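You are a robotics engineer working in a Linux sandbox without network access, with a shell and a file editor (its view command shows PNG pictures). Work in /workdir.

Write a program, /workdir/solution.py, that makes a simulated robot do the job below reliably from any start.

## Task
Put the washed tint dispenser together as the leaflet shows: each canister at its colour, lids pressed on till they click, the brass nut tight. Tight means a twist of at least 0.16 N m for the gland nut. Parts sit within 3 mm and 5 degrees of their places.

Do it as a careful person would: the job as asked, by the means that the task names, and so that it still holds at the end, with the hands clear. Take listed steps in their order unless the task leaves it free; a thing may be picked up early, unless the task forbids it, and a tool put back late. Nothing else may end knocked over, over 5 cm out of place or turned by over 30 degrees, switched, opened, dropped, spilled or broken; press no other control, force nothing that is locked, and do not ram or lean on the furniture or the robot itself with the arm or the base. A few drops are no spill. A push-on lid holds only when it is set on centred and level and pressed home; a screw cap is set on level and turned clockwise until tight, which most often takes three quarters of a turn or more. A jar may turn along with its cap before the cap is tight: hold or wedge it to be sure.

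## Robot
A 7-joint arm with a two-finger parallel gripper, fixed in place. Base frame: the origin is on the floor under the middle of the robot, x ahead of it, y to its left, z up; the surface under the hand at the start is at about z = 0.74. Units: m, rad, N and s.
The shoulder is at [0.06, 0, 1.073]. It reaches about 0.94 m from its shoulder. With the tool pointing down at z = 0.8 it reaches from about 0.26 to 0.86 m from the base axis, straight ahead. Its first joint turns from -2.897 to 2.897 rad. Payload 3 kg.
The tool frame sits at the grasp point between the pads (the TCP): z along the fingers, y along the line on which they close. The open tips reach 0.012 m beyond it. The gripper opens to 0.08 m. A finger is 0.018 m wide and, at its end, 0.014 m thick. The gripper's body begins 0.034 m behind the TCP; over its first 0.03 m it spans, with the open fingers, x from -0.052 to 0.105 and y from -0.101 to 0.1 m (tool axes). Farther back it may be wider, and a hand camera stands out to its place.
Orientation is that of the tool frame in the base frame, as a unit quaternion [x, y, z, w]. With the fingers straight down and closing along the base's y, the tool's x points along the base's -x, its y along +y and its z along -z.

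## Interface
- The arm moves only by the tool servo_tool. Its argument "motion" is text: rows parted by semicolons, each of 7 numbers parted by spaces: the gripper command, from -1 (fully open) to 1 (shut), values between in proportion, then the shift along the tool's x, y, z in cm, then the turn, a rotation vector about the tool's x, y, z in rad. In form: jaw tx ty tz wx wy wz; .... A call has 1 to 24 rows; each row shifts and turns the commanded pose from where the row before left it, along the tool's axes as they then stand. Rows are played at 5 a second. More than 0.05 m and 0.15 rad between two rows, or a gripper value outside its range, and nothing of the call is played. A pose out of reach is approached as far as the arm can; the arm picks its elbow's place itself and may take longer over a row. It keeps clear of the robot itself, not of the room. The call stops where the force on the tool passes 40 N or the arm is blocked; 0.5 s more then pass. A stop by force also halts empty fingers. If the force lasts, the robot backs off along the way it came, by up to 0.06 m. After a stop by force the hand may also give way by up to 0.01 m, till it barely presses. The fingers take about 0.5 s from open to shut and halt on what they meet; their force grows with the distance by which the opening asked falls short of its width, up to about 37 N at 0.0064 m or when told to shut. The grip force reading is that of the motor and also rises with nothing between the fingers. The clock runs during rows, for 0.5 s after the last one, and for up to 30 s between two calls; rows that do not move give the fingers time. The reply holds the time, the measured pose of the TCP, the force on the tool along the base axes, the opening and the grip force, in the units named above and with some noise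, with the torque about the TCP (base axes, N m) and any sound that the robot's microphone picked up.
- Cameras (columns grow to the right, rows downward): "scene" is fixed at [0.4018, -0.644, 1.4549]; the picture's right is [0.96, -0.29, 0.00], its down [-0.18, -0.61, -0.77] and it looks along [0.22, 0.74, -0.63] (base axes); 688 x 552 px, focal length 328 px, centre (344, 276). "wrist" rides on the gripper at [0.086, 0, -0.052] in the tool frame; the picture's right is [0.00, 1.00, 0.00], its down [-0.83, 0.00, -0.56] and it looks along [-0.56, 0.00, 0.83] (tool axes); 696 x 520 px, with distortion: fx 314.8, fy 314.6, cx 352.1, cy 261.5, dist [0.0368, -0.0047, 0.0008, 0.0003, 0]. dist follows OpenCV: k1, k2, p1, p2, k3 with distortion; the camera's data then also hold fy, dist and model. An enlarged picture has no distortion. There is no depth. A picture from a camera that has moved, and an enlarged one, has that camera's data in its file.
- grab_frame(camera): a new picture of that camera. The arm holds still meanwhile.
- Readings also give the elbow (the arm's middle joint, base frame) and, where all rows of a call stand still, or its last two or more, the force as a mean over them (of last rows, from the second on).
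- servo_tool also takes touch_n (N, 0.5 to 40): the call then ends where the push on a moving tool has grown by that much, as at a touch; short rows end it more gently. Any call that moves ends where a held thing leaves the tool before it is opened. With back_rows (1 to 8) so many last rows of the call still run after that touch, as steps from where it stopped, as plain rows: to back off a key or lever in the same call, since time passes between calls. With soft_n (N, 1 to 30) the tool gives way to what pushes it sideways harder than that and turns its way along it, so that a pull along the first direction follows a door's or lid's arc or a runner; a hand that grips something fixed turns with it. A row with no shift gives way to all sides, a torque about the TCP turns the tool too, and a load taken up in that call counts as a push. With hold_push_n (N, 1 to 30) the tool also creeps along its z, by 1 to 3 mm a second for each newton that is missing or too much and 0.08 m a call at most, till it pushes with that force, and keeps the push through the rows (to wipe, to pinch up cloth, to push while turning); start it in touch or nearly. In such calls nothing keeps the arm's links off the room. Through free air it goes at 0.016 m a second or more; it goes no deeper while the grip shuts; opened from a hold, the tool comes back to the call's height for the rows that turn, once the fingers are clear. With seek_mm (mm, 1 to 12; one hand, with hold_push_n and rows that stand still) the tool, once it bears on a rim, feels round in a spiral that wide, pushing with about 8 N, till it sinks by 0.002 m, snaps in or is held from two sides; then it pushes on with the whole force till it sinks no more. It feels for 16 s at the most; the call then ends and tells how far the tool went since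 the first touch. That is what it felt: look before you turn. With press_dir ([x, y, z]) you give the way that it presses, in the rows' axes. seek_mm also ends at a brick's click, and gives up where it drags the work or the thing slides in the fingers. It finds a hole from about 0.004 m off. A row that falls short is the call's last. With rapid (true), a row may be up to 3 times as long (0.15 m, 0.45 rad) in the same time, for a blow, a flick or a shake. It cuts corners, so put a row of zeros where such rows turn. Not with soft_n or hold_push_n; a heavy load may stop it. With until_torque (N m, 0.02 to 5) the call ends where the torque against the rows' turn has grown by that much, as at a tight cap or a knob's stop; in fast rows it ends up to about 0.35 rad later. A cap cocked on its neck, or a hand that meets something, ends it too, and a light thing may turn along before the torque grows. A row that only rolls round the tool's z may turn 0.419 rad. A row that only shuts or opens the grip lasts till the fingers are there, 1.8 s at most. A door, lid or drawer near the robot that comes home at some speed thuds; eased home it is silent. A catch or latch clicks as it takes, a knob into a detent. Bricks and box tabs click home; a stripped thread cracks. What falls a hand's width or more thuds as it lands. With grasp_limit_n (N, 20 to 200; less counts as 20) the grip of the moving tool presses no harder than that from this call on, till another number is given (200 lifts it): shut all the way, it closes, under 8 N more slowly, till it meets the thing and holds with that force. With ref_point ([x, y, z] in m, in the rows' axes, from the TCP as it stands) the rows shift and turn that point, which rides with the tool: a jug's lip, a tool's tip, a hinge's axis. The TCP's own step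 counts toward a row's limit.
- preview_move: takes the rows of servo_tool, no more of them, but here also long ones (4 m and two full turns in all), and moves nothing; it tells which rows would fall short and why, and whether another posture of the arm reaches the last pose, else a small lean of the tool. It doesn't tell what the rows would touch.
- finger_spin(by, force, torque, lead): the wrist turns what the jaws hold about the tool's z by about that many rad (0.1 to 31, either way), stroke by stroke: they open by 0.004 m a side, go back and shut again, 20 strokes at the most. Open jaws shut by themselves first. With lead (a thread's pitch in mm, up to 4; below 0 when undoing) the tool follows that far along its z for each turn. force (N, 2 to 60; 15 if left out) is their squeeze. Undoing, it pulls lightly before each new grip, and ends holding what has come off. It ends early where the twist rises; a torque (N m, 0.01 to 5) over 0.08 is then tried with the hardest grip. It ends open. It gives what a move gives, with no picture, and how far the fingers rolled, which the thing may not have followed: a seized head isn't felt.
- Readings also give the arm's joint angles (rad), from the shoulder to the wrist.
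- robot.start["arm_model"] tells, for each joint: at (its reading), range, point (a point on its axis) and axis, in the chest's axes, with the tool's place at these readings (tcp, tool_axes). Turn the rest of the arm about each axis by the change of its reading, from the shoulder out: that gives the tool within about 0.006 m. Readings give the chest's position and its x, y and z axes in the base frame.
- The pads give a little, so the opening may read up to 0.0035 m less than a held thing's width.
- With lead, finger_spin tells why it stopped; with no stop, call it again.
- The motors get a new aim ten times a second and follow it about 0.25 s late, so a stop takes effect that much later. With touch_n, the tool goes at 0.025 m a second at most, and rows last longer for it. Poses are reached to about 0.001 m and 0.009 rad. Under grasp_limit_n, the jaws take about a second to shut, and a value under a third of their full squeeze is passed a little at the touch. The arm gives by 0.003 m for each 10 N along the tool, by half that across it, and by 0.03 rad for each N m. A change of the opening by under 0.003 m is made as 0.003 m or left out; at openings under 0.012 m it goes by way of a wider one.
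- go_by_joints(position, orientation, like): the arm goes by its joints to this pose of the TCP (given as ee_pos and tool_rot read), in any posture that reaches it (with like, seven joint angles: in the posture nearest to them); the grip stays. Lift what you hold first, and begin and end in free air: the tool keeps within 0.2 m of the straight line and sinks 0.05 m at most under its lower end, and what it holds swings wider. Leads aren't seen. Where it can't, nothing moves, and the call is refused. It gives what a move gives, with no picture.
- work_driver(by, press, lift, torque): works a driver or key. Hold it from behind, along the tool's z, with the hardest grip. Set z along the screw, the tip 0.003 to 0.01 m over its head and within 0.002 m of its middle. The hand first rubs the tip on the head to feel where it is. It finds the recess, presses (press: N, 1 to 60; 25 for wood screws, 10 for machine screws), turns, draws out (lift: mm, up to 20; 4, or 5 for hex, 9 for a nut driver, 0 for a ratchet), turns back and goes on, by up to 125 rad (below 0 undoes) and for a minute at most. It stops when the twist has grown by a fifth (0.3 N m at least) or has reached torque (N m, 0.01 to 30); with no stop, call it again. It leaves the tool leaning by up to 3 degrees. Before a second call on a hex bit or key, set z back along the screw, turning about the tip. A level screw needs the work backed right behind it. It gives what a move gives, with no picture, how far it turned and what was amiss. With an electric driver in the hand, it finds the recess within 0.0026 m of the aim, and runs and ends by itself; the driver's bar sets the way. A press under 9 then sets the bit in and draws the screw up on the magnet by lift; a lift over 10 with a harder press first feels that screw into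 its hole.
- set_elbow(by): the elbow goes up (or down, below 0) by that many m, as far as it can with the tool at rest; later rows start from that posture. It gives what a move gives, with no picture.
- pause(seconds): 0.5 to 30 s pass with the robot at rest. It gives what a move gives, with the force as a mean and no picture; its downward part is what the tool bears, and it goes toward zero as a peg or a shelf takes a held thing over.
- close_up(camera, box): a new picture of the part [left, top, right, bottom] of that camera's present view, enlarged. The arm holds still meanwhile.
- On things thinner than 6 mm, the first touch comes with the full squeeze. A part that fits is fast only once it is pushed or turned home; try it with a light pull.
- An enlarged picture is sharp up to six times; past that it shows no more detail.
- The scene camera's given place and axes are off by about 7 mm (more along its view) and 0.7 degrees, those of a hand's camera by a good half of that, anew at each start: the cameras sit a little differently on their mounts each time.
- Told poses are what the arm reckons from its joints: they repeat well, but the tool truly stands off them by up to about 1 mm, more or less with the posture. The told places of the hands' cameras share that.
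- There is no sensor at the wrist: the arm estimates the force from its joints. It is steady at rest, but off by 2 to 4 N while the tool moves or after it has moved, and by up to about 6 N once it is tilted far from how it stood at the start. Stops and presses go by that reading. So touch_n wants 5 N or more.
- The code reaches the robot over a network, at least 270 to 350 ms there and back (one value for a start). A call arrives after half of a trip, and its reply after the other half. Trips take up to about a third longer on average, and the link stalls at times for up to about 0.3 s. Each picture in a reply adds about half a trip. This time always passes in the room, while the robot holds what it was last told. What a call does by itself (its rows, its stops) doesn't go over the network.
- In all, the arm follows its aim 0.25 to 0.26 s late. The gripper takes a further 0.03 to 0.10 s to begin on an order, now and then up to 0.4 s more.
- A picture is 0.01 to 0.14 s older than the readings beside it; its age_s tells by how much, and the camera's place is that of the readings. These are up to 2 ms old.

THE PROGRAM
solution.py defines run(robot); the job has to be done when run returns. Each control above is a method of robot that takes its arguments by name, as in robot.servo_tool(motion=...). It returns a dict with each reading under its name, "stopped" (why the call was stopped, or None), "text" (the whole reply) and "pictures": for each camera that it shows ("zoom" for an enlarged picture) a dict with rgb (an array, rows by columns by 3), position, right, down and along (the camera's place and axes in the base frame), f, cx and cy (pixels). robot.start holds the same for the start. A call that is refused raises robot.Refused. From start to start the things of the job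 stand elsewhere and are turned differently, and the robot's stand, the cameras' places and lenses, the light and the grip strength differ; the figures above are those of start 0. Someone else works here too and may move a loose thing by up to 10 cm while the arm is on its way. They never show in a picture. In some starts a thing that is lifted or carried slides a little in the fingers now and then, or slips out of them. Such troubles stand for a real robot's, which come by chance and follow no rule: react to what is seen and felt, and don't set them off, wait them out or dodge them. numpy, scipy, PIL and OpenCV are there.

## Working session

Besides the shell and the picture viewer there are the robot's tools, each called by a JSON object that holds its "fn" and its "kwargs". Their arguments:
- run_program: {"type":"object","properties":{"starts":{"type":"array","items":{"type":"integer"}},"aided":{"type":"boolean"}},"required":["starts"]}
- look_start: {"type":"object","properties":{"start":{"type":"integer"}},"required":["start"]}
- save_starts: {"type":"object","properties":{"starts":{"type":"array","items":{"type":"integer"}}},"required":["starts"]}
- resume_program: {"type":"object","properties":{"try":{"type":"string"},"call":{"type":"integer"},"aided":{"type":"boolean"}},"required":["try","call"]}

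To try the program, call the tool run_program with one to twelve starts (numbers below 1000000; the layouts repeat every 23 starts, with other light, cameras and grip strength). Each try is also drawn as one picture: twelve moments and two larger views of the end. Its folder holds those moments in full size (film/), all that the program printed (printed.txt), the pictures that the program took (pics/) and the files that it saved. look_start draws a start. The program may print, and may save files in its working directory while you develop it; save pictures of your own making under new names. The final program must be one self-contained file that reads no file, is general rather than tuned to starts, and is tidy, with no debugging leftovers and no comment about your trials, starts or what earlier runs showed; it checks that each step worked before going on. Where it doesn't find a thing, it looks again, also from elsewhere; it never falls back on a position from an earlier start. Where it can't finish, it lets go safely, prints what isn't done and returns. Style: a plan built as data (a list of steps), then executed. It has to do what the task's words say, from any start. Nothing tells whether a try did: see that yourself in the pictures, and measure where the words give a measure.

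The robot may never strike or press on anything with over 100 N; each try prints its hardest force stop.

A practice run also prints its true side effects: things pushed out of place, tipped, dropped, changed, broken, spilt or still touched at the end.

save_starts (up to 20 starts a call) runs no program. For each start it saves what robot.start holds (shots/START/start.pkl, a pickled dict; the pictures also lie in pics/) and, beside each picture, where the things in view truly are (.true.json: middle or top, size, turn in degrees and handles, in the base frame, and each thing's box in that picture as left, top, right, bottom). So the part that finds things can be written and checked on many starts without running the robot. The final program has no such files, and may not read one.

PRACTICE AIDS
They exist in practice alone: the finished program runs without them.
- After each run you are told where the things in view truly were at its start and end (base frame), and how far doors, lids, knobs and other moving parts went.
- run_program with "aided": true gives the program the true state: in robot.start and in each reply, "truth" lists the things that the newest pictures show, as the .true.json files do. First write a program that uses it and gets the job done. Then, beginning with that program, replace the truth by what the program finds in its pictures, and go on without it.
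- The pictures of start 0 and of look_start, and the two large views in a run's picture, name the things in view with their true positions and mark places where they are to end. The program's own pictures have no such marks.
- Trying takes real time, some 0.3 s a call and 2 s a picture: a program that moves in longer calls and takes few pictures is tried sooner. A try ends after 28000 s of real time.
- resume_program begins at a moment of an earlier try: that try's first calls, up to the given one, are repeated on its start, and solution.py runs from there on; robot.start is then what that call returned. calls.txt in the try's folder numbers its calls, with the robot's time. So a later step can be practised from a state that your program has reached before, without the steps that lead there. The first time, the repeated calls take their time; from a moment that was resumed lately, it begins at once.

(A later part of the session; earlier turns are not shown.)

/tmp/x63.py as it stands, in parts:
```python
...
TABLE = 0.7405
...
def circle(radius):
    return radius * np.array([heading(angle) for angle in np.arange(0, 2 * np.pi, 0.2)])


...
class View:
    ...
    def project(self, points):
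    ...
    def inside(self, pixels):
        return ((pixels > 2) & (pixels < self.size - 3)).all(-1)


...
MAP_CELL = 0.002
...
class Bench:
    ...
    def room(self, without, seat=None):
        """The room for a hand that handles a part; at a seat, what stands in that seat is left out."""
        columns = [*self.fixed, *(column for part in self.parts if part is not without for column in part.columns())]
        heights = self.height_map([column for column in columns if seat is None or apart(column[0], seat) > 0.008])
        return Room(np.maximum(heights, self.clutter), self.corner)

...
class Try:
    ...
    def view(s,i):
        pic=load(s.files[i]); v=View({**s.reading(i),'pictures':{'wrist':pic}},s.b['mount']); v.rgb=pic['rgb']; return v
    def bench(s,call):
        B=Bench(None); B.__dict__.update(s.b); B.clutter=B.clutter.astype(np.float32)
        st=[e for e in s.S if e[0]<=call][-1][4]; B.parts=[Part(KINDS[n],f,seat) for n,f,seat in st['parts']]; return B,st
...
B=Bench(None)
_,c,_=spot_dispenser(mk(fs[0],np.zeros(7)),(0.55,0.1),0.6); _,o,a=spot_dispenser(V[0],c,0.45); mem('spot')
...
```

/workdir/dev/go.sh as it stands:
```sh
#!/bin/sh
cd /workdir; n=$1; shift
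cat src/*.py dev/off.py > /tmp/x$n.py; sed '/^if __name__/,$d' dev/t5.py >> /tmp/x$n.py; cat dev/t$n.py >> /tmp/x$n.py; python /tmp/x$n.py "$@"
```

{"fn": "run_program", "kwargs": {"starts": [80,90,91,92,93,94,95,96,97,98,99,100]}}

```text
start 80: the program ran to its end; ended at 1213 s after 671 calls; force stops 0; side effects: none; picture: runs/067_start80/film.png
truly, at the start (base frame, m): red tint canister middle [0.382, 0.614, 0.777], turned -125.0 degrees; stirring paddle middle [0.609, 0.161, 0.794], turned -92.0 degrees; yellow tint canister middle [0.51, 0.723, 0.777], turned 105.0 degrees; stirring paddle middle [0.595, 0.308, 0.794], turned 59.0 degrees; blue tint canister middle [0.445, 0.454, 0.777], turned -137.0 degrees; stirring paddle middle [0.664, 0.053, 0.794], turned 91.0 degrees; pump plunger middle [0.823, 0.251, 0.801], turned -74.0 degrees; canister lid middle [0.408, 0.523, 0.746], turned 145.0 degrees; canister lid middle [0.313, 0.564, 0.746], turned -132.0 degrees; canister lid middle [0.419, 0.347, 0.746], turned 179.0 degrees; gland nut middle [0.475, 0.233, 0.747], turned 108.0 degrees
truly, at the end (base frame, m): red tint canister middle [0.568, 0.514, 0.822], turned -141.0 degrees; stirring paddle middle [0.62, 0.461, 0.844], turned -70.0 degrees; yellow tint canister middle [0.621, 0.462, 0.822], turned -116.0 degrees; stirring paddle middle [0.568, 0.513, 0.844], turned 75.0 degrees; blue tint canister middle [0.674, 0.407, 0.822], turned -121.0 degrees; stirring paddle middle [0.674, 0.406, 0.844], turned 120.0 degrees; pump plunger middle [0.726, 0.356, 0.841], turned -57.0 degrees; canister lid middle [0.621, 0.462, 0.858], turned 151.0 degrees; canister lid middle [0.674, 0.407, 0.858], turned -157.0 degrees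; canister lid middle [0.568, 0.514, 0.858], turned -165.0 degrees; gland nut middle [0.726, 0.356, 0.852], turned 134.0 degrees; leaflet middle [0.838, 0.556, 0.873], turned -44.0 degrees; plunger holder middle [0.823, 0.251, 0.755], turned -74.0 degrees
truly, parts that move: light switch rocker turns from -7 (shut) to 7 (open) degrees: 7 at the start, 7 to 7 on the way, 7 at the end

start 90: the program ran to its end; ended at 1177 s after 637 calls; force stops 0; side effects: none; picture: runs/067_start90/film.png
truly, at the start (base frame, m): red tint canister middle [0.299, 0.605, 0.777], turned -106.0 degrees; stirring paddle middle [0.612, 0.108, 0.794], turned -96.0 degrees; yellow tint canister middle [0.45, 0.716, 0.777], turned 160.0 degrees; stirring paddle middle [0.318, 0.362, 0.794], turned 163.0 degrees; blue tint canister middle [0.403, 0.568, 0.777], turned -160.0 degrees; stirring paddle middle [0.57, 0.217, 0.794], turned -65.0 degrees; pump plunger middle [0.716, 0.308, 0.801], turned -41.0 degrees; canister lid middle [0.24, 0.527, 0.746], turned 36.0 degrees; canister lid middle [0.37, 0.453, 0.746], turned -109.0 degrees; canister lid middle [0.517, 0.404, 0.746], turned 156.0 degrees; gland nut middle [0.559, 0.302, 0.747], turned -39.0 degrees; short post middle [0.202, 0.633, 0.783], turned -45.0 degrees
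truly, at the end (base frame, m): red tint canister middle [0.533, 0.55, 0.822], turned -125.0 degrees; stirring paddle middle [0.638, 0.444, 0.844], turned -70.0 degrees; yellow tint canister middle [0.586, 0.496, 0.822], turned 157.0 degrees; stirring paddle middle [0.587, 0.495, 0.844], turned 153.0 degrees; blue tint canister middle [0.639, 0.444, 0.822], turned 178.0 degrees; stirring paddle middle [0.532, 0.549, 0.844], turned -40.0 degrees; pump plunger middle [0.691, 0.391, 0.841], turned -36.0 degrees; canister lid middle [0.639, 0.444, 0.858], turned 33.0 degrees; canister lid middle [0.586, 0.496, 0.859], turned -98.0 degrees; canister lid middle [0.533, 0.55, 0.858], turned 179.0 degrees; gland nut middle [0.691, 0.391, 0.852], turned -16.0 degrees; leaflet middle [0.793, 0.558, 0.873], turned -57.0 degrees; plunger holder middle [0.716, 0.308, 0.755], turned -41.0 degrees

start 91: the program ran to its end; ended at 374 s after 203 calls; force stops 0; side effects: none; picture: runs/067_start91/film.png
truly, at the start (base frame, m): red tint canister middle [0.845, 0.065, 0.777], turned -156.0 degrees; stirring paddle middle [0.492, 0.265, 0.794], turned 130.0 degrees; yellow tint canister middle [0.792, -0.181, 0.777], turned 26.0 degrees; stirring paddle middle [0.381, -0.055, 0.794], turned 72.0 degrees; blue tint canister middle [0.755, 0.1, 0.777], turned -74.0 degrees; stirring paddle middle [0.366, 0.243, 0.794], turned -163.0 degrees; pump plunger middle [0.442, 0.082, 0.801], turned -161.0 degrees; canister lid middle [0.856, 0.193, 0.746], turned -144.0 degrees; canister lid middle [0.569, 0.224, 0.746], turned 96.0 degrees; canister lid middle [0.542, 0.12, 0.746], turned -102.0 degrees; gland nut middle [0.445, 0.157, 0.747], turned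 -85.0 degrees; plunger holder middle [0.442, 0.082, 0.755], turned -161.0 degrees
truly, at the end (base frame, m): red tint canister middle [0.662, -0.015, 0.822], turned -148.0 degrees; stirring paddle middle [0.492, 0.265, 0.794], turned 130.0 degrees; yellow tint canister middle [0.792, -0.181, 0.777], turned 26.0 degrees; stirring paddle middle [0.381, -0.055, 0.794], turned 72.0 degrees; blue tint canister middle [0.755, 0.1, 0.777], turned -74.0 degrees; stirring paddle middle [0.366, 0.243, 0.794], turned -163.0 degrees; pump plunger middle [0.442, 0.082, 0.801], turned -161.0 degrees; canister lid middle [0.856, 0.193, 0.746], turned -144.0 degrees; canister lid middle [0.569, 0.224, 0.746], turned 96.0 degrees; canister lid middle [0.542, 0.12, 0.746], turned -102.0 degrees; gland nut middle [0.445, 0.157, 0.747], turned -85.0 degrees; leaflet middle [0.492, -0.23, 0.873], turned -177.0 degrees; long post middle [0.955, -0.02, 0.811], turned -180.0 degrees; header sign middle [1.015, -0.145, 0.78], turned 180.0 degrees; long post middle [0.955, 0.04, 0.811], turned -180.0 degrees; sign holder middle [1.015, -0.145, 0.748], turned 180.0 degrees
yellow canister (yellow seat): it is out of reach, or there is no room to take it
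yellow canister (yellow seat): it is out of reach, or there is no room to take it
yellow canister (yellow seat): it is out of reach, or there is no room to take it
yellow canister (yellow seat): it is out of reach, or there is no room to take it
yellow canister (yellow seat): it is out of reach, or there is no room to take it
yellow canister (yellow seat): it is out of reach, or there is no room to take it
yellow canister (yellow seat): it is out of reach, or there is no room to take it
yellow canister (yellow seat): it is out of reach, or there is no room to take it
yellow canister (yellow seat): it is out of reach, or there is no room to take it
yellow canister (yellow seat): it is out of reach, or there is no room to take it
Stopped: it failed again and again. Not done: yellow canister (yellow seat), blue canister (blue seat), paddle (red seat), paddle (yellow seat), paddle (blue seat), lid (red seat), lid (yellow seat), lid (blue seat), plunger (barrel seat), nut (barrel seat).

start 92: the program ran to its end; ended at 1715 s after 930 calls; force stops 0; side effects: none; picture: runs/067_start92/film.png
truly, at the start (base frame, m): red tint canister middle [0.372, 0.68, 0.777], turned -136.0 degrees; stirring paddle middle [0.534, 0.246, 0.794], turned -114.0 degrees; yellow tint canister middle [0.526, 0.726, 0.777], turned -59.0 degrees; stirring paddle middle [0.607, 0.174, 0.794], turned 129.0 degrees; blue tint canister middle [0.459, 0.591, 0.777], turned -51.0 degrees; stirring paddle middle [0.624, 0.392, 0.794], turned 119.0 degrees; pump plunger middle [0.797, 0.285, 0.801], turned -48.0 degrees; canister lid middle [0.324, 0.446, 0.746], turned -103.0 degrees; canister lid middle [0.469, 0.309, 0.746], turned 113.0 degrees; canister lid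 middle [0.506, 0.423, 0.746], turned 40.0 degrees; gland nut middle [0.466, 0.48, 0.747], turned -33.0 degrees
truly, at the end (base frame, m): red tint canister middle [0.568, 0.584, 0.822], turned -156.0 degrees; stirring paddle middle [0.622, 0.532, 0.844], turned -95.0 degrees; yellow tint canister middle [0.622, 0.532, 0.822], turned -21.0 degrees; stirring paddle middle [0.674, 0.478, 0.844], turned 147.0 degrees; blue tint canister middle [0.674, 0.479, 0.822], turned -9.0 degrees; stirring paddle middle [0.568, 0.583, 0.844], turned 134.0 degrees; pump plunger middle [0.726, 0.427, 0.841], turned -39.0 degrees; canister lid middle [0.622, 0.532, 0.858], turned -104.0 degrees; canister lid middle [0.674, 0.479, 0.858], turned 137.0 degrees; canister lid middle [0.568, 0.584, 0.858], turned 53.0 degrees; gland nut middle [0.726, 0.426, 0.852], turned -19.0 degrees; leaflet middle [0.86, 0.586, 0.873], turned -52.0 degrees; plunger holder middle [0.797, 0.285, 0.755], turned -48.0 degrees
truly, parts that move: light switch rocker turns from -7 (shut) to 7 (open) degrees: 7 at the start, 7 to 7 on the way, 7 at the end
yellow canister (yellow seat): it slipped out of the fingers

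start 93: the program ran to its end; ended at 1167 s after 651 calls; force stops 0; side effects: none; picture: runs/067_start93/film.png
truly, at the start (base frame, m): red tint canister middle [0.551, 0.039, 0.777], turned -52.0 degrees; stirring paddle middle [0.588, -0.335, 0.794], turned -113.0 degrees; yellow tint canister middle [0.728, 0.082, 0.777], turned -104.0 degrees; stirring paddle middle [0.527, -0.257, 0.794], turned 62.0 degrees; blue tint canister middle [0.556, -0.062, 0.777], turned 73.0 degrees; stirring paddle middle [0.67, -0.43, 0.794], turned -175.0 degrees; pump plunger middle [0.757, -0.325, 0.801], turned -68.0 degrees; canister lid middle [0.48, 0.145, 0.746], turned -160.0 degrees; canister lid middle [0.45, -0.027, 0.746], turned 160.0 degrees; canister lid middle [0.442, -0.194, 0.746], turned -152.0 degrees; gland nut middle [0.601, -0.149, 0.747], turned 105.0 degrees
truly, at the end (base frame, m): red tint canister middle [0.715, -0.038, 0.822], turned -60.0 degrees; stirring paddle middle [0.715, -0.038, 0.844], turned -85.0 degrees; yellow tint canister middle [0.716, -0.113, 0.822], turned -91.0 degrees; stirring paddle middle [0.716, -0.114, 0.844], turned 79.0 degrees; blue tint canister middle [0.715, -0.188, 0.822], turned 101.0 degrees; stirring paddle middle [0.715, -0.189, 0.844], turned -177.0 degrees; pump plunger middle [0.715, -0.262, 0.841], turned -54.0 degrees; canister lid middle [0.715, -0.188, 0.858], turned -157.0 degrees; canister lid middle [0.716, -0.113, 0.858], turned 176.0 degrees; canister lid middle [0.715, -0.038, 0.858], turned -114.0 degrees; gland nut middle [0.715, -0.262, 0.852], turned 147.0 degrees; plunger holder middle [0.757, -0.325, 0.755], turned -68.0 degrees; leaflet middle [0.925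, -0.112, 0.873], turned -92.0 degrees
truly, parts that move: light switch rocker turns from -7 (shut) to 7 (open) degrees: 7 at the start, 7 to 7 on the way, 7 at the end

start 94: the program ran to its end; ended at 1217 s after 672 calls; force stops 0; side effects: none; picture: runs/067_start94/film.png
truly, at the start (base frame, m): red tint canister middle [0.4, 0.729, 0.777], turned -30.0 degrees; stirring paddle middle [0.554, 0.125, 0.794], turned -37.0 degrees; yellow tint canister middle [0.35, 0.602, 0.777], turned -31.0 degrees; stirring paddle middle [0.771, 0.347, 0.794], turned 109.0 degrees; blue tint canister middle [0.412, 0.524, 0.777], turned -19.0 degrees; stirring paddle middle [0.633, 0.349, 0.794], turned -152.0 degrees; pump plunger middle [0.695, 0.288, 0.801], turned -7.0 degrees; canister lid middle [0.297, 0.444, 0.746], turned -33.0 degrees; canister lid middle [0.363, 0.293, 0.746], turned -93.0 degrees; canister lid middle [0.538, 0.447, 0.746], turned 142.0 degrees; gland nut middle [0.51, 0.349, 0.747], turned 122.0 degrees; short post middle [0.202, 0.633, 0.783], turned -45.0 degrees
truly, at the end (base frame, m): red tint canister middle [0.533, 0.548, 0.822], turned -68.0 degrees; stirring paddle middle [0.638, 0.444, 0.844], turned -11.0 degrees; yellow tint canister middle [0.586, 0.497, 0.822], turned -37.0 degrees; stirring paddle middle [0.585, 0.497, 0.844], turned 164.0 degrees; blue tint canister middle [0.638, 0.444, 0.822], turned 0.0 degrees; stirring paddle middle [0.532, 0.548, 0.844], turned -67.0 degrees; pump plunger middle [0.691, 0.391, 0.841], turned 17.0 degrees; canister lid middle [0.586, 0.497, 0.858], turned -29.0 degrees; canister lid middle [0.638, 0.444, 0.858], turned -145.0 degrees; canister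 lid middle [0.533, 0.548, 0.858], turned -166.0 degrees; gland nut middle [0.691, 0.391, 0.852], turned 140.0 degrees; leaflet middle [0.795, 0.557, 0.873], turned -45.0 degrees; plunger holder middle [0.695, 0.288, 0.755], turned -7.0 degrees
truly, parts that move: light switch rocker turns from -7 (shut) to 7 (open) degrees: 7 at the start, 7 to 7 on the way, 7 at the end
lid (blue seat): it is no longer where it was

start 95: the program ran to its end; ended at 1205 s after 679 calls; force stops 0; side effects: none; picture: runs/067_start95/film.png
truly, at the start (base frame, m): red tint canister middle [0.414, 0.617, 0.777], turned -34.0 degrees; stirring paddle middle [0.884, 0.361, 0.794], turned 88.0 degrees; yellow tint canister middle [0.521, 0.652, 0.777], turned -44.0 degrees; stirring paddle middle [0.649, 0.211, 0.794], turned -116.0 degrees; blue tint canister middle [0.478, 0.51, 0.777], turned -20.0 degrees; stirring paddle middle [0.54, 0.321, 0.794], turned -82.0 degrees; pump plunger middle [0.69, 0.307, 0.801], turned -32.0 degrees; canister lid middle [0.292, 0.433, 0.746], turned -133.0 degrees; canister lid middle [0.401, 0.309, 0.746], turned -124.0 degrees; canister lid middle [0.508, 0.406, 0.746], turned 107.0 degrees; gland nut middle [0.624, 0.437, 0.747], turned 123.0 degrees; short post middle [0.272, 0.633, 0.783], turned -45.0 degrees
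truly, at the end (base frame, m): red tint canister middle [0.604, 0.549, 0.822], turned -49.0 degrees; stirring paddle middle [0.709, 0.441, 0.844], turned 113.0 degrees; yellow tint canister middle [0.656, 0.496, 0.822], turned -35.0 degrees; stirring paddle middle [0.656, 0.495, 0.844], turned -98.0 degrees; blue tint canister middle [0.709, 0.443, 0.822], turned -14.0 degrees; stirring paddle middle [0.604, 0.549, 0.844], turned -71.0 degrees; pump plunger middle [0.762, 0.391, 0.841], turned -13.0 degrees; canister lid middle [0.709, 0.443, 0.858], turned -131.0 degrees; canister lid middle [0.656, 0.496, 0.858], turned -103.0 degrees; canister lid middle [0.604, 0.549, 0.858], turned 126.0 degrees; gland nut middle [0.762, 0.391, 0.852], turned 174.0 degrees; plunger holder middle [0.69, 0.307, 0.755], turned -32.0 degrees; leaflet middle [0.755, 0.688, 0.873], turned -37.0 degrees
truly, parts that move: light switch rocker turns from -7 (shut) to 7 (open) degrees: 7 at the start, 7 to 7 on the way, 7 at the end

start 96: the program ran to its end; ended at 1185 s after 666 calls; force stops 0; side effects: none; picture: runs/067_start96/film.png
truly, at the start (base frame, m): red tint canister middle [0.28, 0.663, 0.777], turned -53.0 degrees; stirring paddle middle [0.739, 0.296, 0.794], turned 154.0 degrees; yellow tint canister middle [0.479, 0.705, 0.777], turned -11.0 degrees; stirring paddle middle [0.518, 0.378, 0.794], turned 131.0 degrees; blue tint canister middle [0.396, 0.627, 0.777], turned -41.0 degrees; stirring paddle middle [0.517, 0.22, 0.794], turned 62.0 degrees; pump plunger middle [0.62, 0.235, 0.801], turned -44.0 degrees; canister lid middle [0.182, 0.523, 0.746], turned -27.0 degrees; canister lid middle [0.346, 0.557, 0.746],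 turned 151.0 degrees; canister lid middle [0.296, 0.394, 0.746], turned -93.0 degrees; gland nut middle [0.51, 0.469, 0.747], turned -98.0 degrees; plunger holder middle [0.62, 0.235, 0.755], turned -44.0 degrees
truly, at the end (base frame, m): red tint canister middle [0.497, 0.586, 0.822], turned -71.0 degrees; stirring paddle middle [0.604, 0.478, 0.844], turned 172.0 degrees; yellow tint canister middle [0.551, 0.532, 0.822], turned 14.0 degrees; stirring paddle middle [0.497, 0.585, 0.844], turned 143.0 degrees; blue tint canister middle [0.604, 0.479, 0.822], turned -61.0 degrees; stirring paddle middle [0.551, 0.531, 0.844], turned 88.0 degrees; pump plunger middle [0.656, 0.427, 0.841], turned -33.0 degrees; canister lid middle [0.604, 0.479, 0.858], turned -40.0 degrees; canister lid middle [0.497, 0.586, 0.859], turned 164.0 degrees; canister lid middle [0.551, 0.532, 0.858], turned -90.0 degrees; gland nut middle [0.655, 0.426, 0.852], turned -57.0 degrees; leaflet middle [0.797, 0.579, 0.873], turned -43.0 degrees; plunger holder middle [0.62, 0.235, 0.755], turned -44.0 degrees
truly, parts that move: light switch rocker turns from -7 (shut) to 7 (open) degrees: 7 at the start, 7 to 7 on the way, 7 at the end
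paddle (yellow seat): it slipped out of the fingers

start 97: the program ran to its end; ended at 1207 s after 715 calls; force stops 0; side effects: none; picture: runs/067_start97/film.png
truly, at the start (base frame, m): red tint canister middle [0.691, 0.116, 0.777], turned -102.0 degrees; stirring paddle middle [0.645, -0.333, 0.794], turned -149.0 degrees; yellow tint canister middle [0.836, 0.02, 0.777], turned -22.0 degrees; stirring paddle middle [0.72, -0.283, 0.794], turned 137.0 degrees; blue tint canister middle [0.707, -0.032, 0.777], turned -79.0 degrees; stirring paddle middle [0.581, -0.19, 0.794], turned 176.0 degrees; pump plunger middle [0.845, -0.386, 0.801], turned -80.0 degrees; canister lid middle [0.512, 0.021, 0.746], turned -70.0 degrees; canister lid middle [0.517, -0.109, 0.746], turned 41.0 degrees; canister lid middle [0.671, -0.16, 0.746], turned -27.0 degrees; gland nut middle [0.558, -0.261, 0.747], turned 105.0 degrees; short post middle [0.64, 0.205, 0.783], turned -90.0 degrees
truly, at the end (base frame, m): red tint canister middle [0.814, -0.088, 0.822], turned -119.0 degrees; stirring paddle middle [0.814, -0.238, 0.844], turned -135.0 degrees; yellow tint canister middle [0.815, -0.163, 0.822], turned -6.0 degrees; stirring paddle middle [0.813, -0.089, 0.844], turned 154.0 degrees; blue tint canister middle [0.815, -0.238, 0.822], turned -62.0 degrees; stirring paddle middle [0.815, -0.165, 0.844], turned -175.0 degrees; pump plunger middle [0.815, -0.312, 0.841], turned -94.0 degrees; canister lid middle [0.815, -0.238, 0.858], turned -53.0 degrees; canister lid middle [0.815, -0.163, 0.858], turned 72.0 degrees; canister lid middle [0.814, -0.088, 0.858], turned 4.0 degrees; gland nut middle [0.815, -0.312, 0.852], turned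 66.0 degrees; plunger holder middle [0.845, -0.386, 0.755], turned -80.0 degrees; leaflet middle [0.995, -0.187, 0.873], turned -92.0 degrees
truly, parts that move: light switch rocker turns from -7 (shut) to 7 (open) degrees: 7 at the start, 7 to 7 on the way, 7 at the end

start 98: the program ran to its end; ended at 1202 s after 688 calls; force stops 0; side effects: none; picture: runs/067_start98/film.png
truly, at the start (base frame, m): red tint canister middle [0.637, 0.157, 0.777], turned -143.0 degrees; stirring paddle middle [0.565, -0.449, 0.794], turned -61.0 degrees; yellow tint canister middle [0.729, 0.041, 0.777], turned -138.0 degrees; stirring paddle middle [0.742, -0.325, 0.794], turned -15.0 degrees; blue tint canister middle [0.605, 0.046, 0.777], turned 124.0 degrees; stirring paddle middle [0.538, -0.274, 0.794], turned 90.0 degrees; pump plunger middle [0.643, -0.372, 0.801], turned -95.0 degrees; canister lid middle [0.448, 0.1, 0.746], turned -74.0 degrees; canister lid middle [0.441, -0.065, 0.746], turned -118.0 degrees; canister lid middle [0.608, -0.092, 0.746], turned 175.0 degrees; gland nut middle [0.476, -0.223, 0.747], turned -47.0 degrees; plunger holder middle [0.643, -0.372, 0.755], turned -95.0 degrees
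truly, at the end (base frame, m): red tint canister middle [0.716, -0.038, 0.822], turned 176.0 degrees; stirring paddle middle [0.715, -0.189, 0.844], turned -38.0 degrees; yellow tint canister middle [0.716, -0.113, 0.822], turned -119.0 degrees; stirring paddle middle [0.716, -0.039, 0.844], turned 9.0 degrees; blue tint canister middle [0.715, -0.188, 0.822], turned 141.0 degrees; stirring paddle middle [0.715, -0.114, 0.844], turned 148.0 degrees; pump plunger middle [0.715, -0.261, 0.841], turned -71.0 degrees; canister lid middle [0.715, -0.188, 0.858], turned -45.0 degrees; canister lid middle [0.716, -0.113, 0.858], turned -81.0 degrees; canister lid middle [0.716, -0.038, 0.858], turned -119.0 degrees; gland nut middle [0.715, -0.262, 0.852], turned 5.0 degrees; plunger holder middle [0.643, -0.372, 0.755], turned -95.0 degrees; leaflet middle [0.898, -0.041, 0.873], turned -84.0 degrees
truly, parts that move: light switch rocker turns from -7 (shut) to 7 (open) degrees: 7 at the start, 7 to 7 on the way, 7 at the end
yellow canister (yellow seat): it is no longer where it was

start 99: the program ran to its end; ended at 1130 s after 660 calls; force stops 0; side effects: none; picture: runs/067_start99/film.png
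truly, at the start (base frame, m): red tint canister middle [0.672, 0.184, 0.777], turned 97.0 degrees; stirring paddle middle [0.62, -0.362, 0.794], turned -162.0 degrees; yellow tint canister middle [0.808, 0.143, 0.777], turned 163.0 degrees; stirring paddle middle [0.511, -0.244, 0.794], turned -81.0 degrees; blue tint canister middle [0.737, 0.064, 0.777], turned 92.0 degrees; stirring paddle middle [0.494, -0.401, 0.794], turned 165.0 degrees; pump plunger middle [0.622, -0.278, 0.801], turned -109.0 degrees; canister lid middle [0.595, 0.085, 0.746], turned 100.0 degrees; canister lid middle [0.49, 0.06, 0.746], turned -1.0 degrees; canister lid middle [0.582, -0.015, 0.746], turned -145.0 degrees; gland nut middle [0.585, -0.195, 0.747], turned -156.0 degrees
truly, at the end (base frame, m): red tint canister middle [0.715, -0.037, 0.822], turned 70.0 degrees; stirring paddle middle [0.714, -0.038, 0.844], turned -101.0 degrees; yellow tint canister middle [0.715, -0.113, 0.822], turned -173.0 degrees; stirring paddle middle [0.714, -0.113, 0.844], turned -60.0 degrees; blue tint canister middle [0.716, -0.188, 0.822], turned 100.0 degrees; stirring paddle middle [0.716, -0.188, 0.844], turned -169.0 degrees; pump plunger middle [0.715, -0.262, 0.841], turned -91.0 degrees; canister lid middle [0.715, -0.113, 0.858], turned 111.0 degrees; canister lid middle [0.716, -0.188, 0.858], turned 13.0 degrees; canister lid middle [0.715, -0.037, 0.858], turned -132.0 degrees; gland nut middle [0.715, -0.262, 0.852], turned -116.0 degrees; plunger holder middle [0.622, -0.278, 0.755], turned -109.0 degrees; leaflet middle [0.916, -0.131, 0.873], turned -95.0 degrees
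truly, parts that move: light switch rocker turns from -7 (shut) to 7 (open) degrees: 7 at the start, 7 to 7 on the way, 7 at the end

start 100: the program ran to its end; ended at 1316 s after 777 calls; force stops 0; side effects: none; picture: runs/067_start100/film.png
truly, at the start (base frame, m): red tint canister middle [0.511, 0.576, 0.777], turned 95.0 degrees; stirring paddle middle [0.639, 0.133, 0.794], turned -20.0 degrees; yellow tint canister middle [0.634, 0.658, 0.777], turned -128.0 degrees; stirring paddle middle [0.497, 0.293, 0.794], turned 84.0 degrees; blue tint canister middle [0.58, 0.504, 0.777], turned 159.0 degrees; stirring paddle middle [0.856, 0.042, 0.794], turned 28.0 degrees; pump plunger middle [0.714, 0.169, 0.801], turned -53.0 degrees; canister lid middle [0.39, 0.438, 0.746], turned 138.0 degrees; canister lid middle [0.517, 0.407, 0.746], turned 21.0 degrees; canister lid middle [0.605, 0.318, 0.746], turned 75.0 degrees; gland nut middle [0.686, 0.359, 0.747], turned -139.0 degrees; plunger holder middle [0.714, 0.169, 0.755], turned -53.0 degrees
truly, at the end (base frame, m): red tint canister middle [0.674, 0.478, 0.822], turned 81.0 degrees; stirring paddle middle [0.675, 0.478, 0.844], turned 6.0 degrees; yellow tint canister middle [0.727, 0.425, 0.822], turned -47.0 degrees; stirring paddle middle [0.727, 0.424, 0.844], turned 82.0 degrees; blue tint canister middle [0.781, 0.373, 0.822], turned -165.0 degrees; stirring paddle middle [0.78, 0.372, 0.844], turned 51.0 degrees; pump plunger middle [0.832, 0.32, 0.841], turned 86.0 degrees; canister lid middle [0.781, 0.373, 0.858], turned 52.0 degrees; canister lid middle [0.727, 0.425, 0.858], turned 42.0 degrees; canister lid middle [0.674, 0.478, 0.858], turned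 105.0 degrees; gland nut middle [0.832, 0.32, 0.852], turned 169.0 degrees; leaflet middle [0.9, 0.52, 0.873], turned -44.0 degrees; plunger holder middle [0.714, 0.169, 0.755], turned -53.0 degrees
truly, parts that move: light switch rocker turns from -7 (shut) to 7 (open) degrees: 7 at the start, 7 to 7 on the way, 7 at the end
```

```bash
cd /workdir; grep -v gapes runs/067_start91/log.txt | sed -n 1,28p | cut -c1-170; grep -A3 "===== yellow" runs/065_start68/log.txt | cut -c1-150;  grep  " grip " runs/065_start68/log.txt | head -3; cat > dev/t65.py <<'E'
ims=[]
cx,cy=float(sys.argv[1]),float(sys.argv[2])
for run in sys.argv[3:]:
    T=Try(run); B,st=T.bench(10**6 if 0 else 90)
    H=B.room(None).grown[...,0]
    i,j=np.int32((np.array([cx,cy])-B.corner)/MAP_CELL)
    H=np.pad(H,100)[i:i+200,j:j+200][::-1,::-1]
    im=cv2.applyColorMap(np.uint8(((H-TABLE)/0.22).clip(0,1)*255),cv2.COLORMAP_TURBO); im[H==0]=0
    im=cv2.resize(im,None,fx=3,fy=3,interpolation=cv2.INTER_NEAREST); cv2.putText(im,run,(5,20),0,0.7,(255,255,255),2); ims.append(im)
cv2.imwrite('/tmp/a.png',np.hstack(ims))
E
dev/go.sh 65 0.792 -0.181 067_start91 065_start68
```

```text
72 SURVEY 11 12
72 ===== red canister red
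77 grip [846.0 64.6 740.5] cost 0.01 h0.062 o0.064 t0.0 turn 0.3 0.5
81 locate 0.803 [-0.2 -0.2 0.0] 0.0000 0.0000
85 locate 0.815 [-0.2 0.0 0.0] 0.0000 0.0000
88 gripped 0.0498 <0.5 0.5 -62.7 t-0.003>
91 watch 0.0498 <1.6 -0.2 -63.2 t-0.009> 0.836 [0.84, 0.64, 0.45, 0.4, 0.38, 0.37]
95 watch 0.0498 <1.6 -0.0 -63.3 t-0.009> 0.816 [0.82, 0.56, 0.46, 0.44, 0.43, 0.41]
95 target 0.935 [0.1 0.0 -0.0]
98 watch 0.0498 <1.5 -0.2 -63.2 t-0.010> 0.842 [0.84, 0.59, 0.48, 0.51, 0.47, 0.4]
98 target 0.926 [0.1 0.0 -0.0]
108 miss 9 [-0.2 -0.2 -15.5]
109 lower -0.0007 [-0.8 0.5 0.7] [0.0, 0.5, 2.6]
114 sits 0.972 [-0.6 -0.6 -0.2]
116 ===== yellow canister yellow
119 move yellow canister [792.9 -181.1 778.0] 0.0000 0.0000 inf 0.0000 0.0000 0.0000
119 draw inf inf inf inf inf [792.9 -181.1 778.0] 0.0000
119 TROUBLE it is out of reach, or there is no room to take it [737.9 -167.2 1029.4]
125 ===== yellow canister yellow
128 move yellow canister [793.0 -180.8 778.0] 0.0000 0.0000 inf 0.0000 0.0000 0.0000
128 draw inf inf inf inf inf [793.0 -180.8 778.0] 0.0000
128 TROUBLE it is out of reach, or there is no room to take it [737.4 -167.4 1030.3]
134 ===== yellow canister yellow
137 move yellow canister [793.2 -181.1 778.0] 0.0000 0.0000 inf 0.0000 0.0000 0.0000
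137 draw inf inf inf inf inf [793.2 -181.1 778.0] 0.0000
137 TROUBLE it is out of reach, or there is no room to take it [737.7 -167.4 1029.7]
143 ===== yellow canister yellow
146 move yellow canister [793.2 -181.1 778.0] 0.0000 0.0000 inf 0.0000 0.0000 0.0000
110 ===== yellow canister yellow
113 gapes yellow canister 0.0000 1.368
113 gapes yellow canister 3.142 1.379
113 gapes yellow canister 0.0000 1.368
78 grip [845.8 63.9 740.5] cost 0.01 h0.062 o0.064 t0.0 turn 0.5 0.5
113 grip [792.8 -181.9 740.5] cost 0.18 h0.070 o0.064 t0.0 turn 3.3 0.5
160 grip [756.0 99.1 740.5] cost 0.01 h0.062 o0.064 t0.0 turn 0.4 0.5
```

View /tmp/a.png

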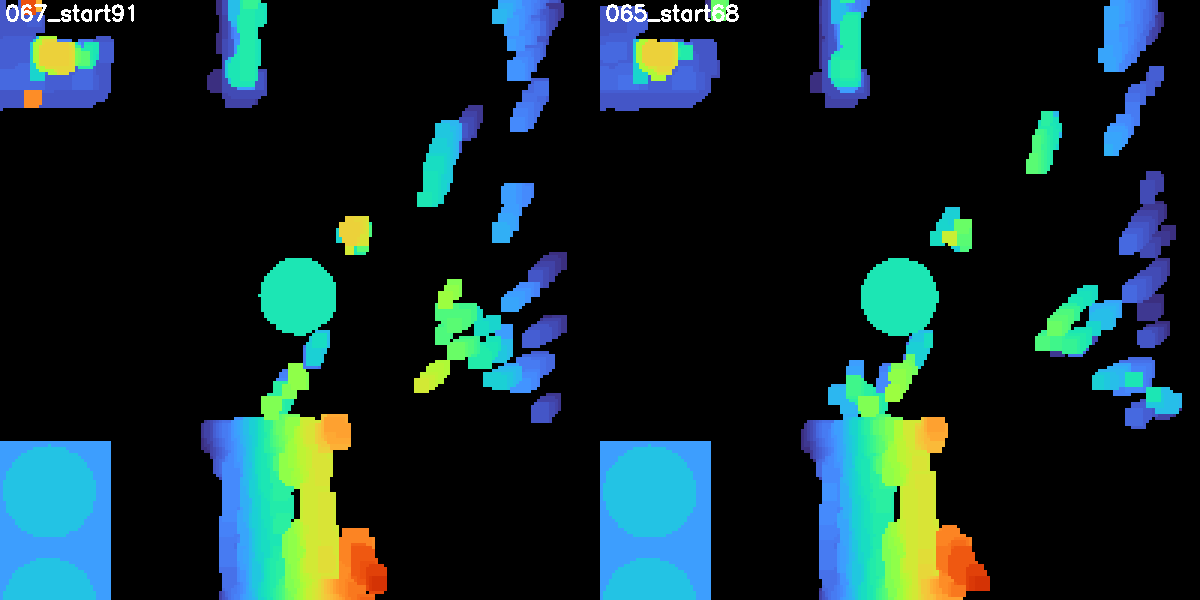

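```bash
cd /workdir; cat > dev/t66.py <<'E'
T=Try(sys.argv[1]); pts=np.array(eval(sys.argv[2])); ims=[]
for i in T.frames[:22]:
    v=T.view(i); px=v.project(pts); c=px.mean(0)
    if not v.inside(c): continue
    im=v.rgb[:,:,::-1].copy()
    for p in px: cv2.circle(im,tuple(np.int32(p)),5,(0,255,0),1,cv2.LINE_AA)
    im=np.pad(im,((150,150),(150,150),(0,0)))[int(c[1]):int(c[1])+300,int(c[0]):int(c[0])+300].copy()
    cv2.putText(im,str(T.frames.index(i)),(5,18),0,0.6,(0,255,0),2); ims.append(im)
ims+=[ims[0]*0]*(-len(ims)%5)
cv2.imwrite('/tmp/a.png',np.vstack([np.hstack(ims[i:i+5]) for i in range(0,len(ims),5)]))
E
dev/go.sh 66 067_start91 "[(0.835,-0.217,0.85),(0.760,-0.192,0.805),(0.738,-0.178,0.85),(0.72,-0.165,0.85)]"
```

```text
(no output)
```

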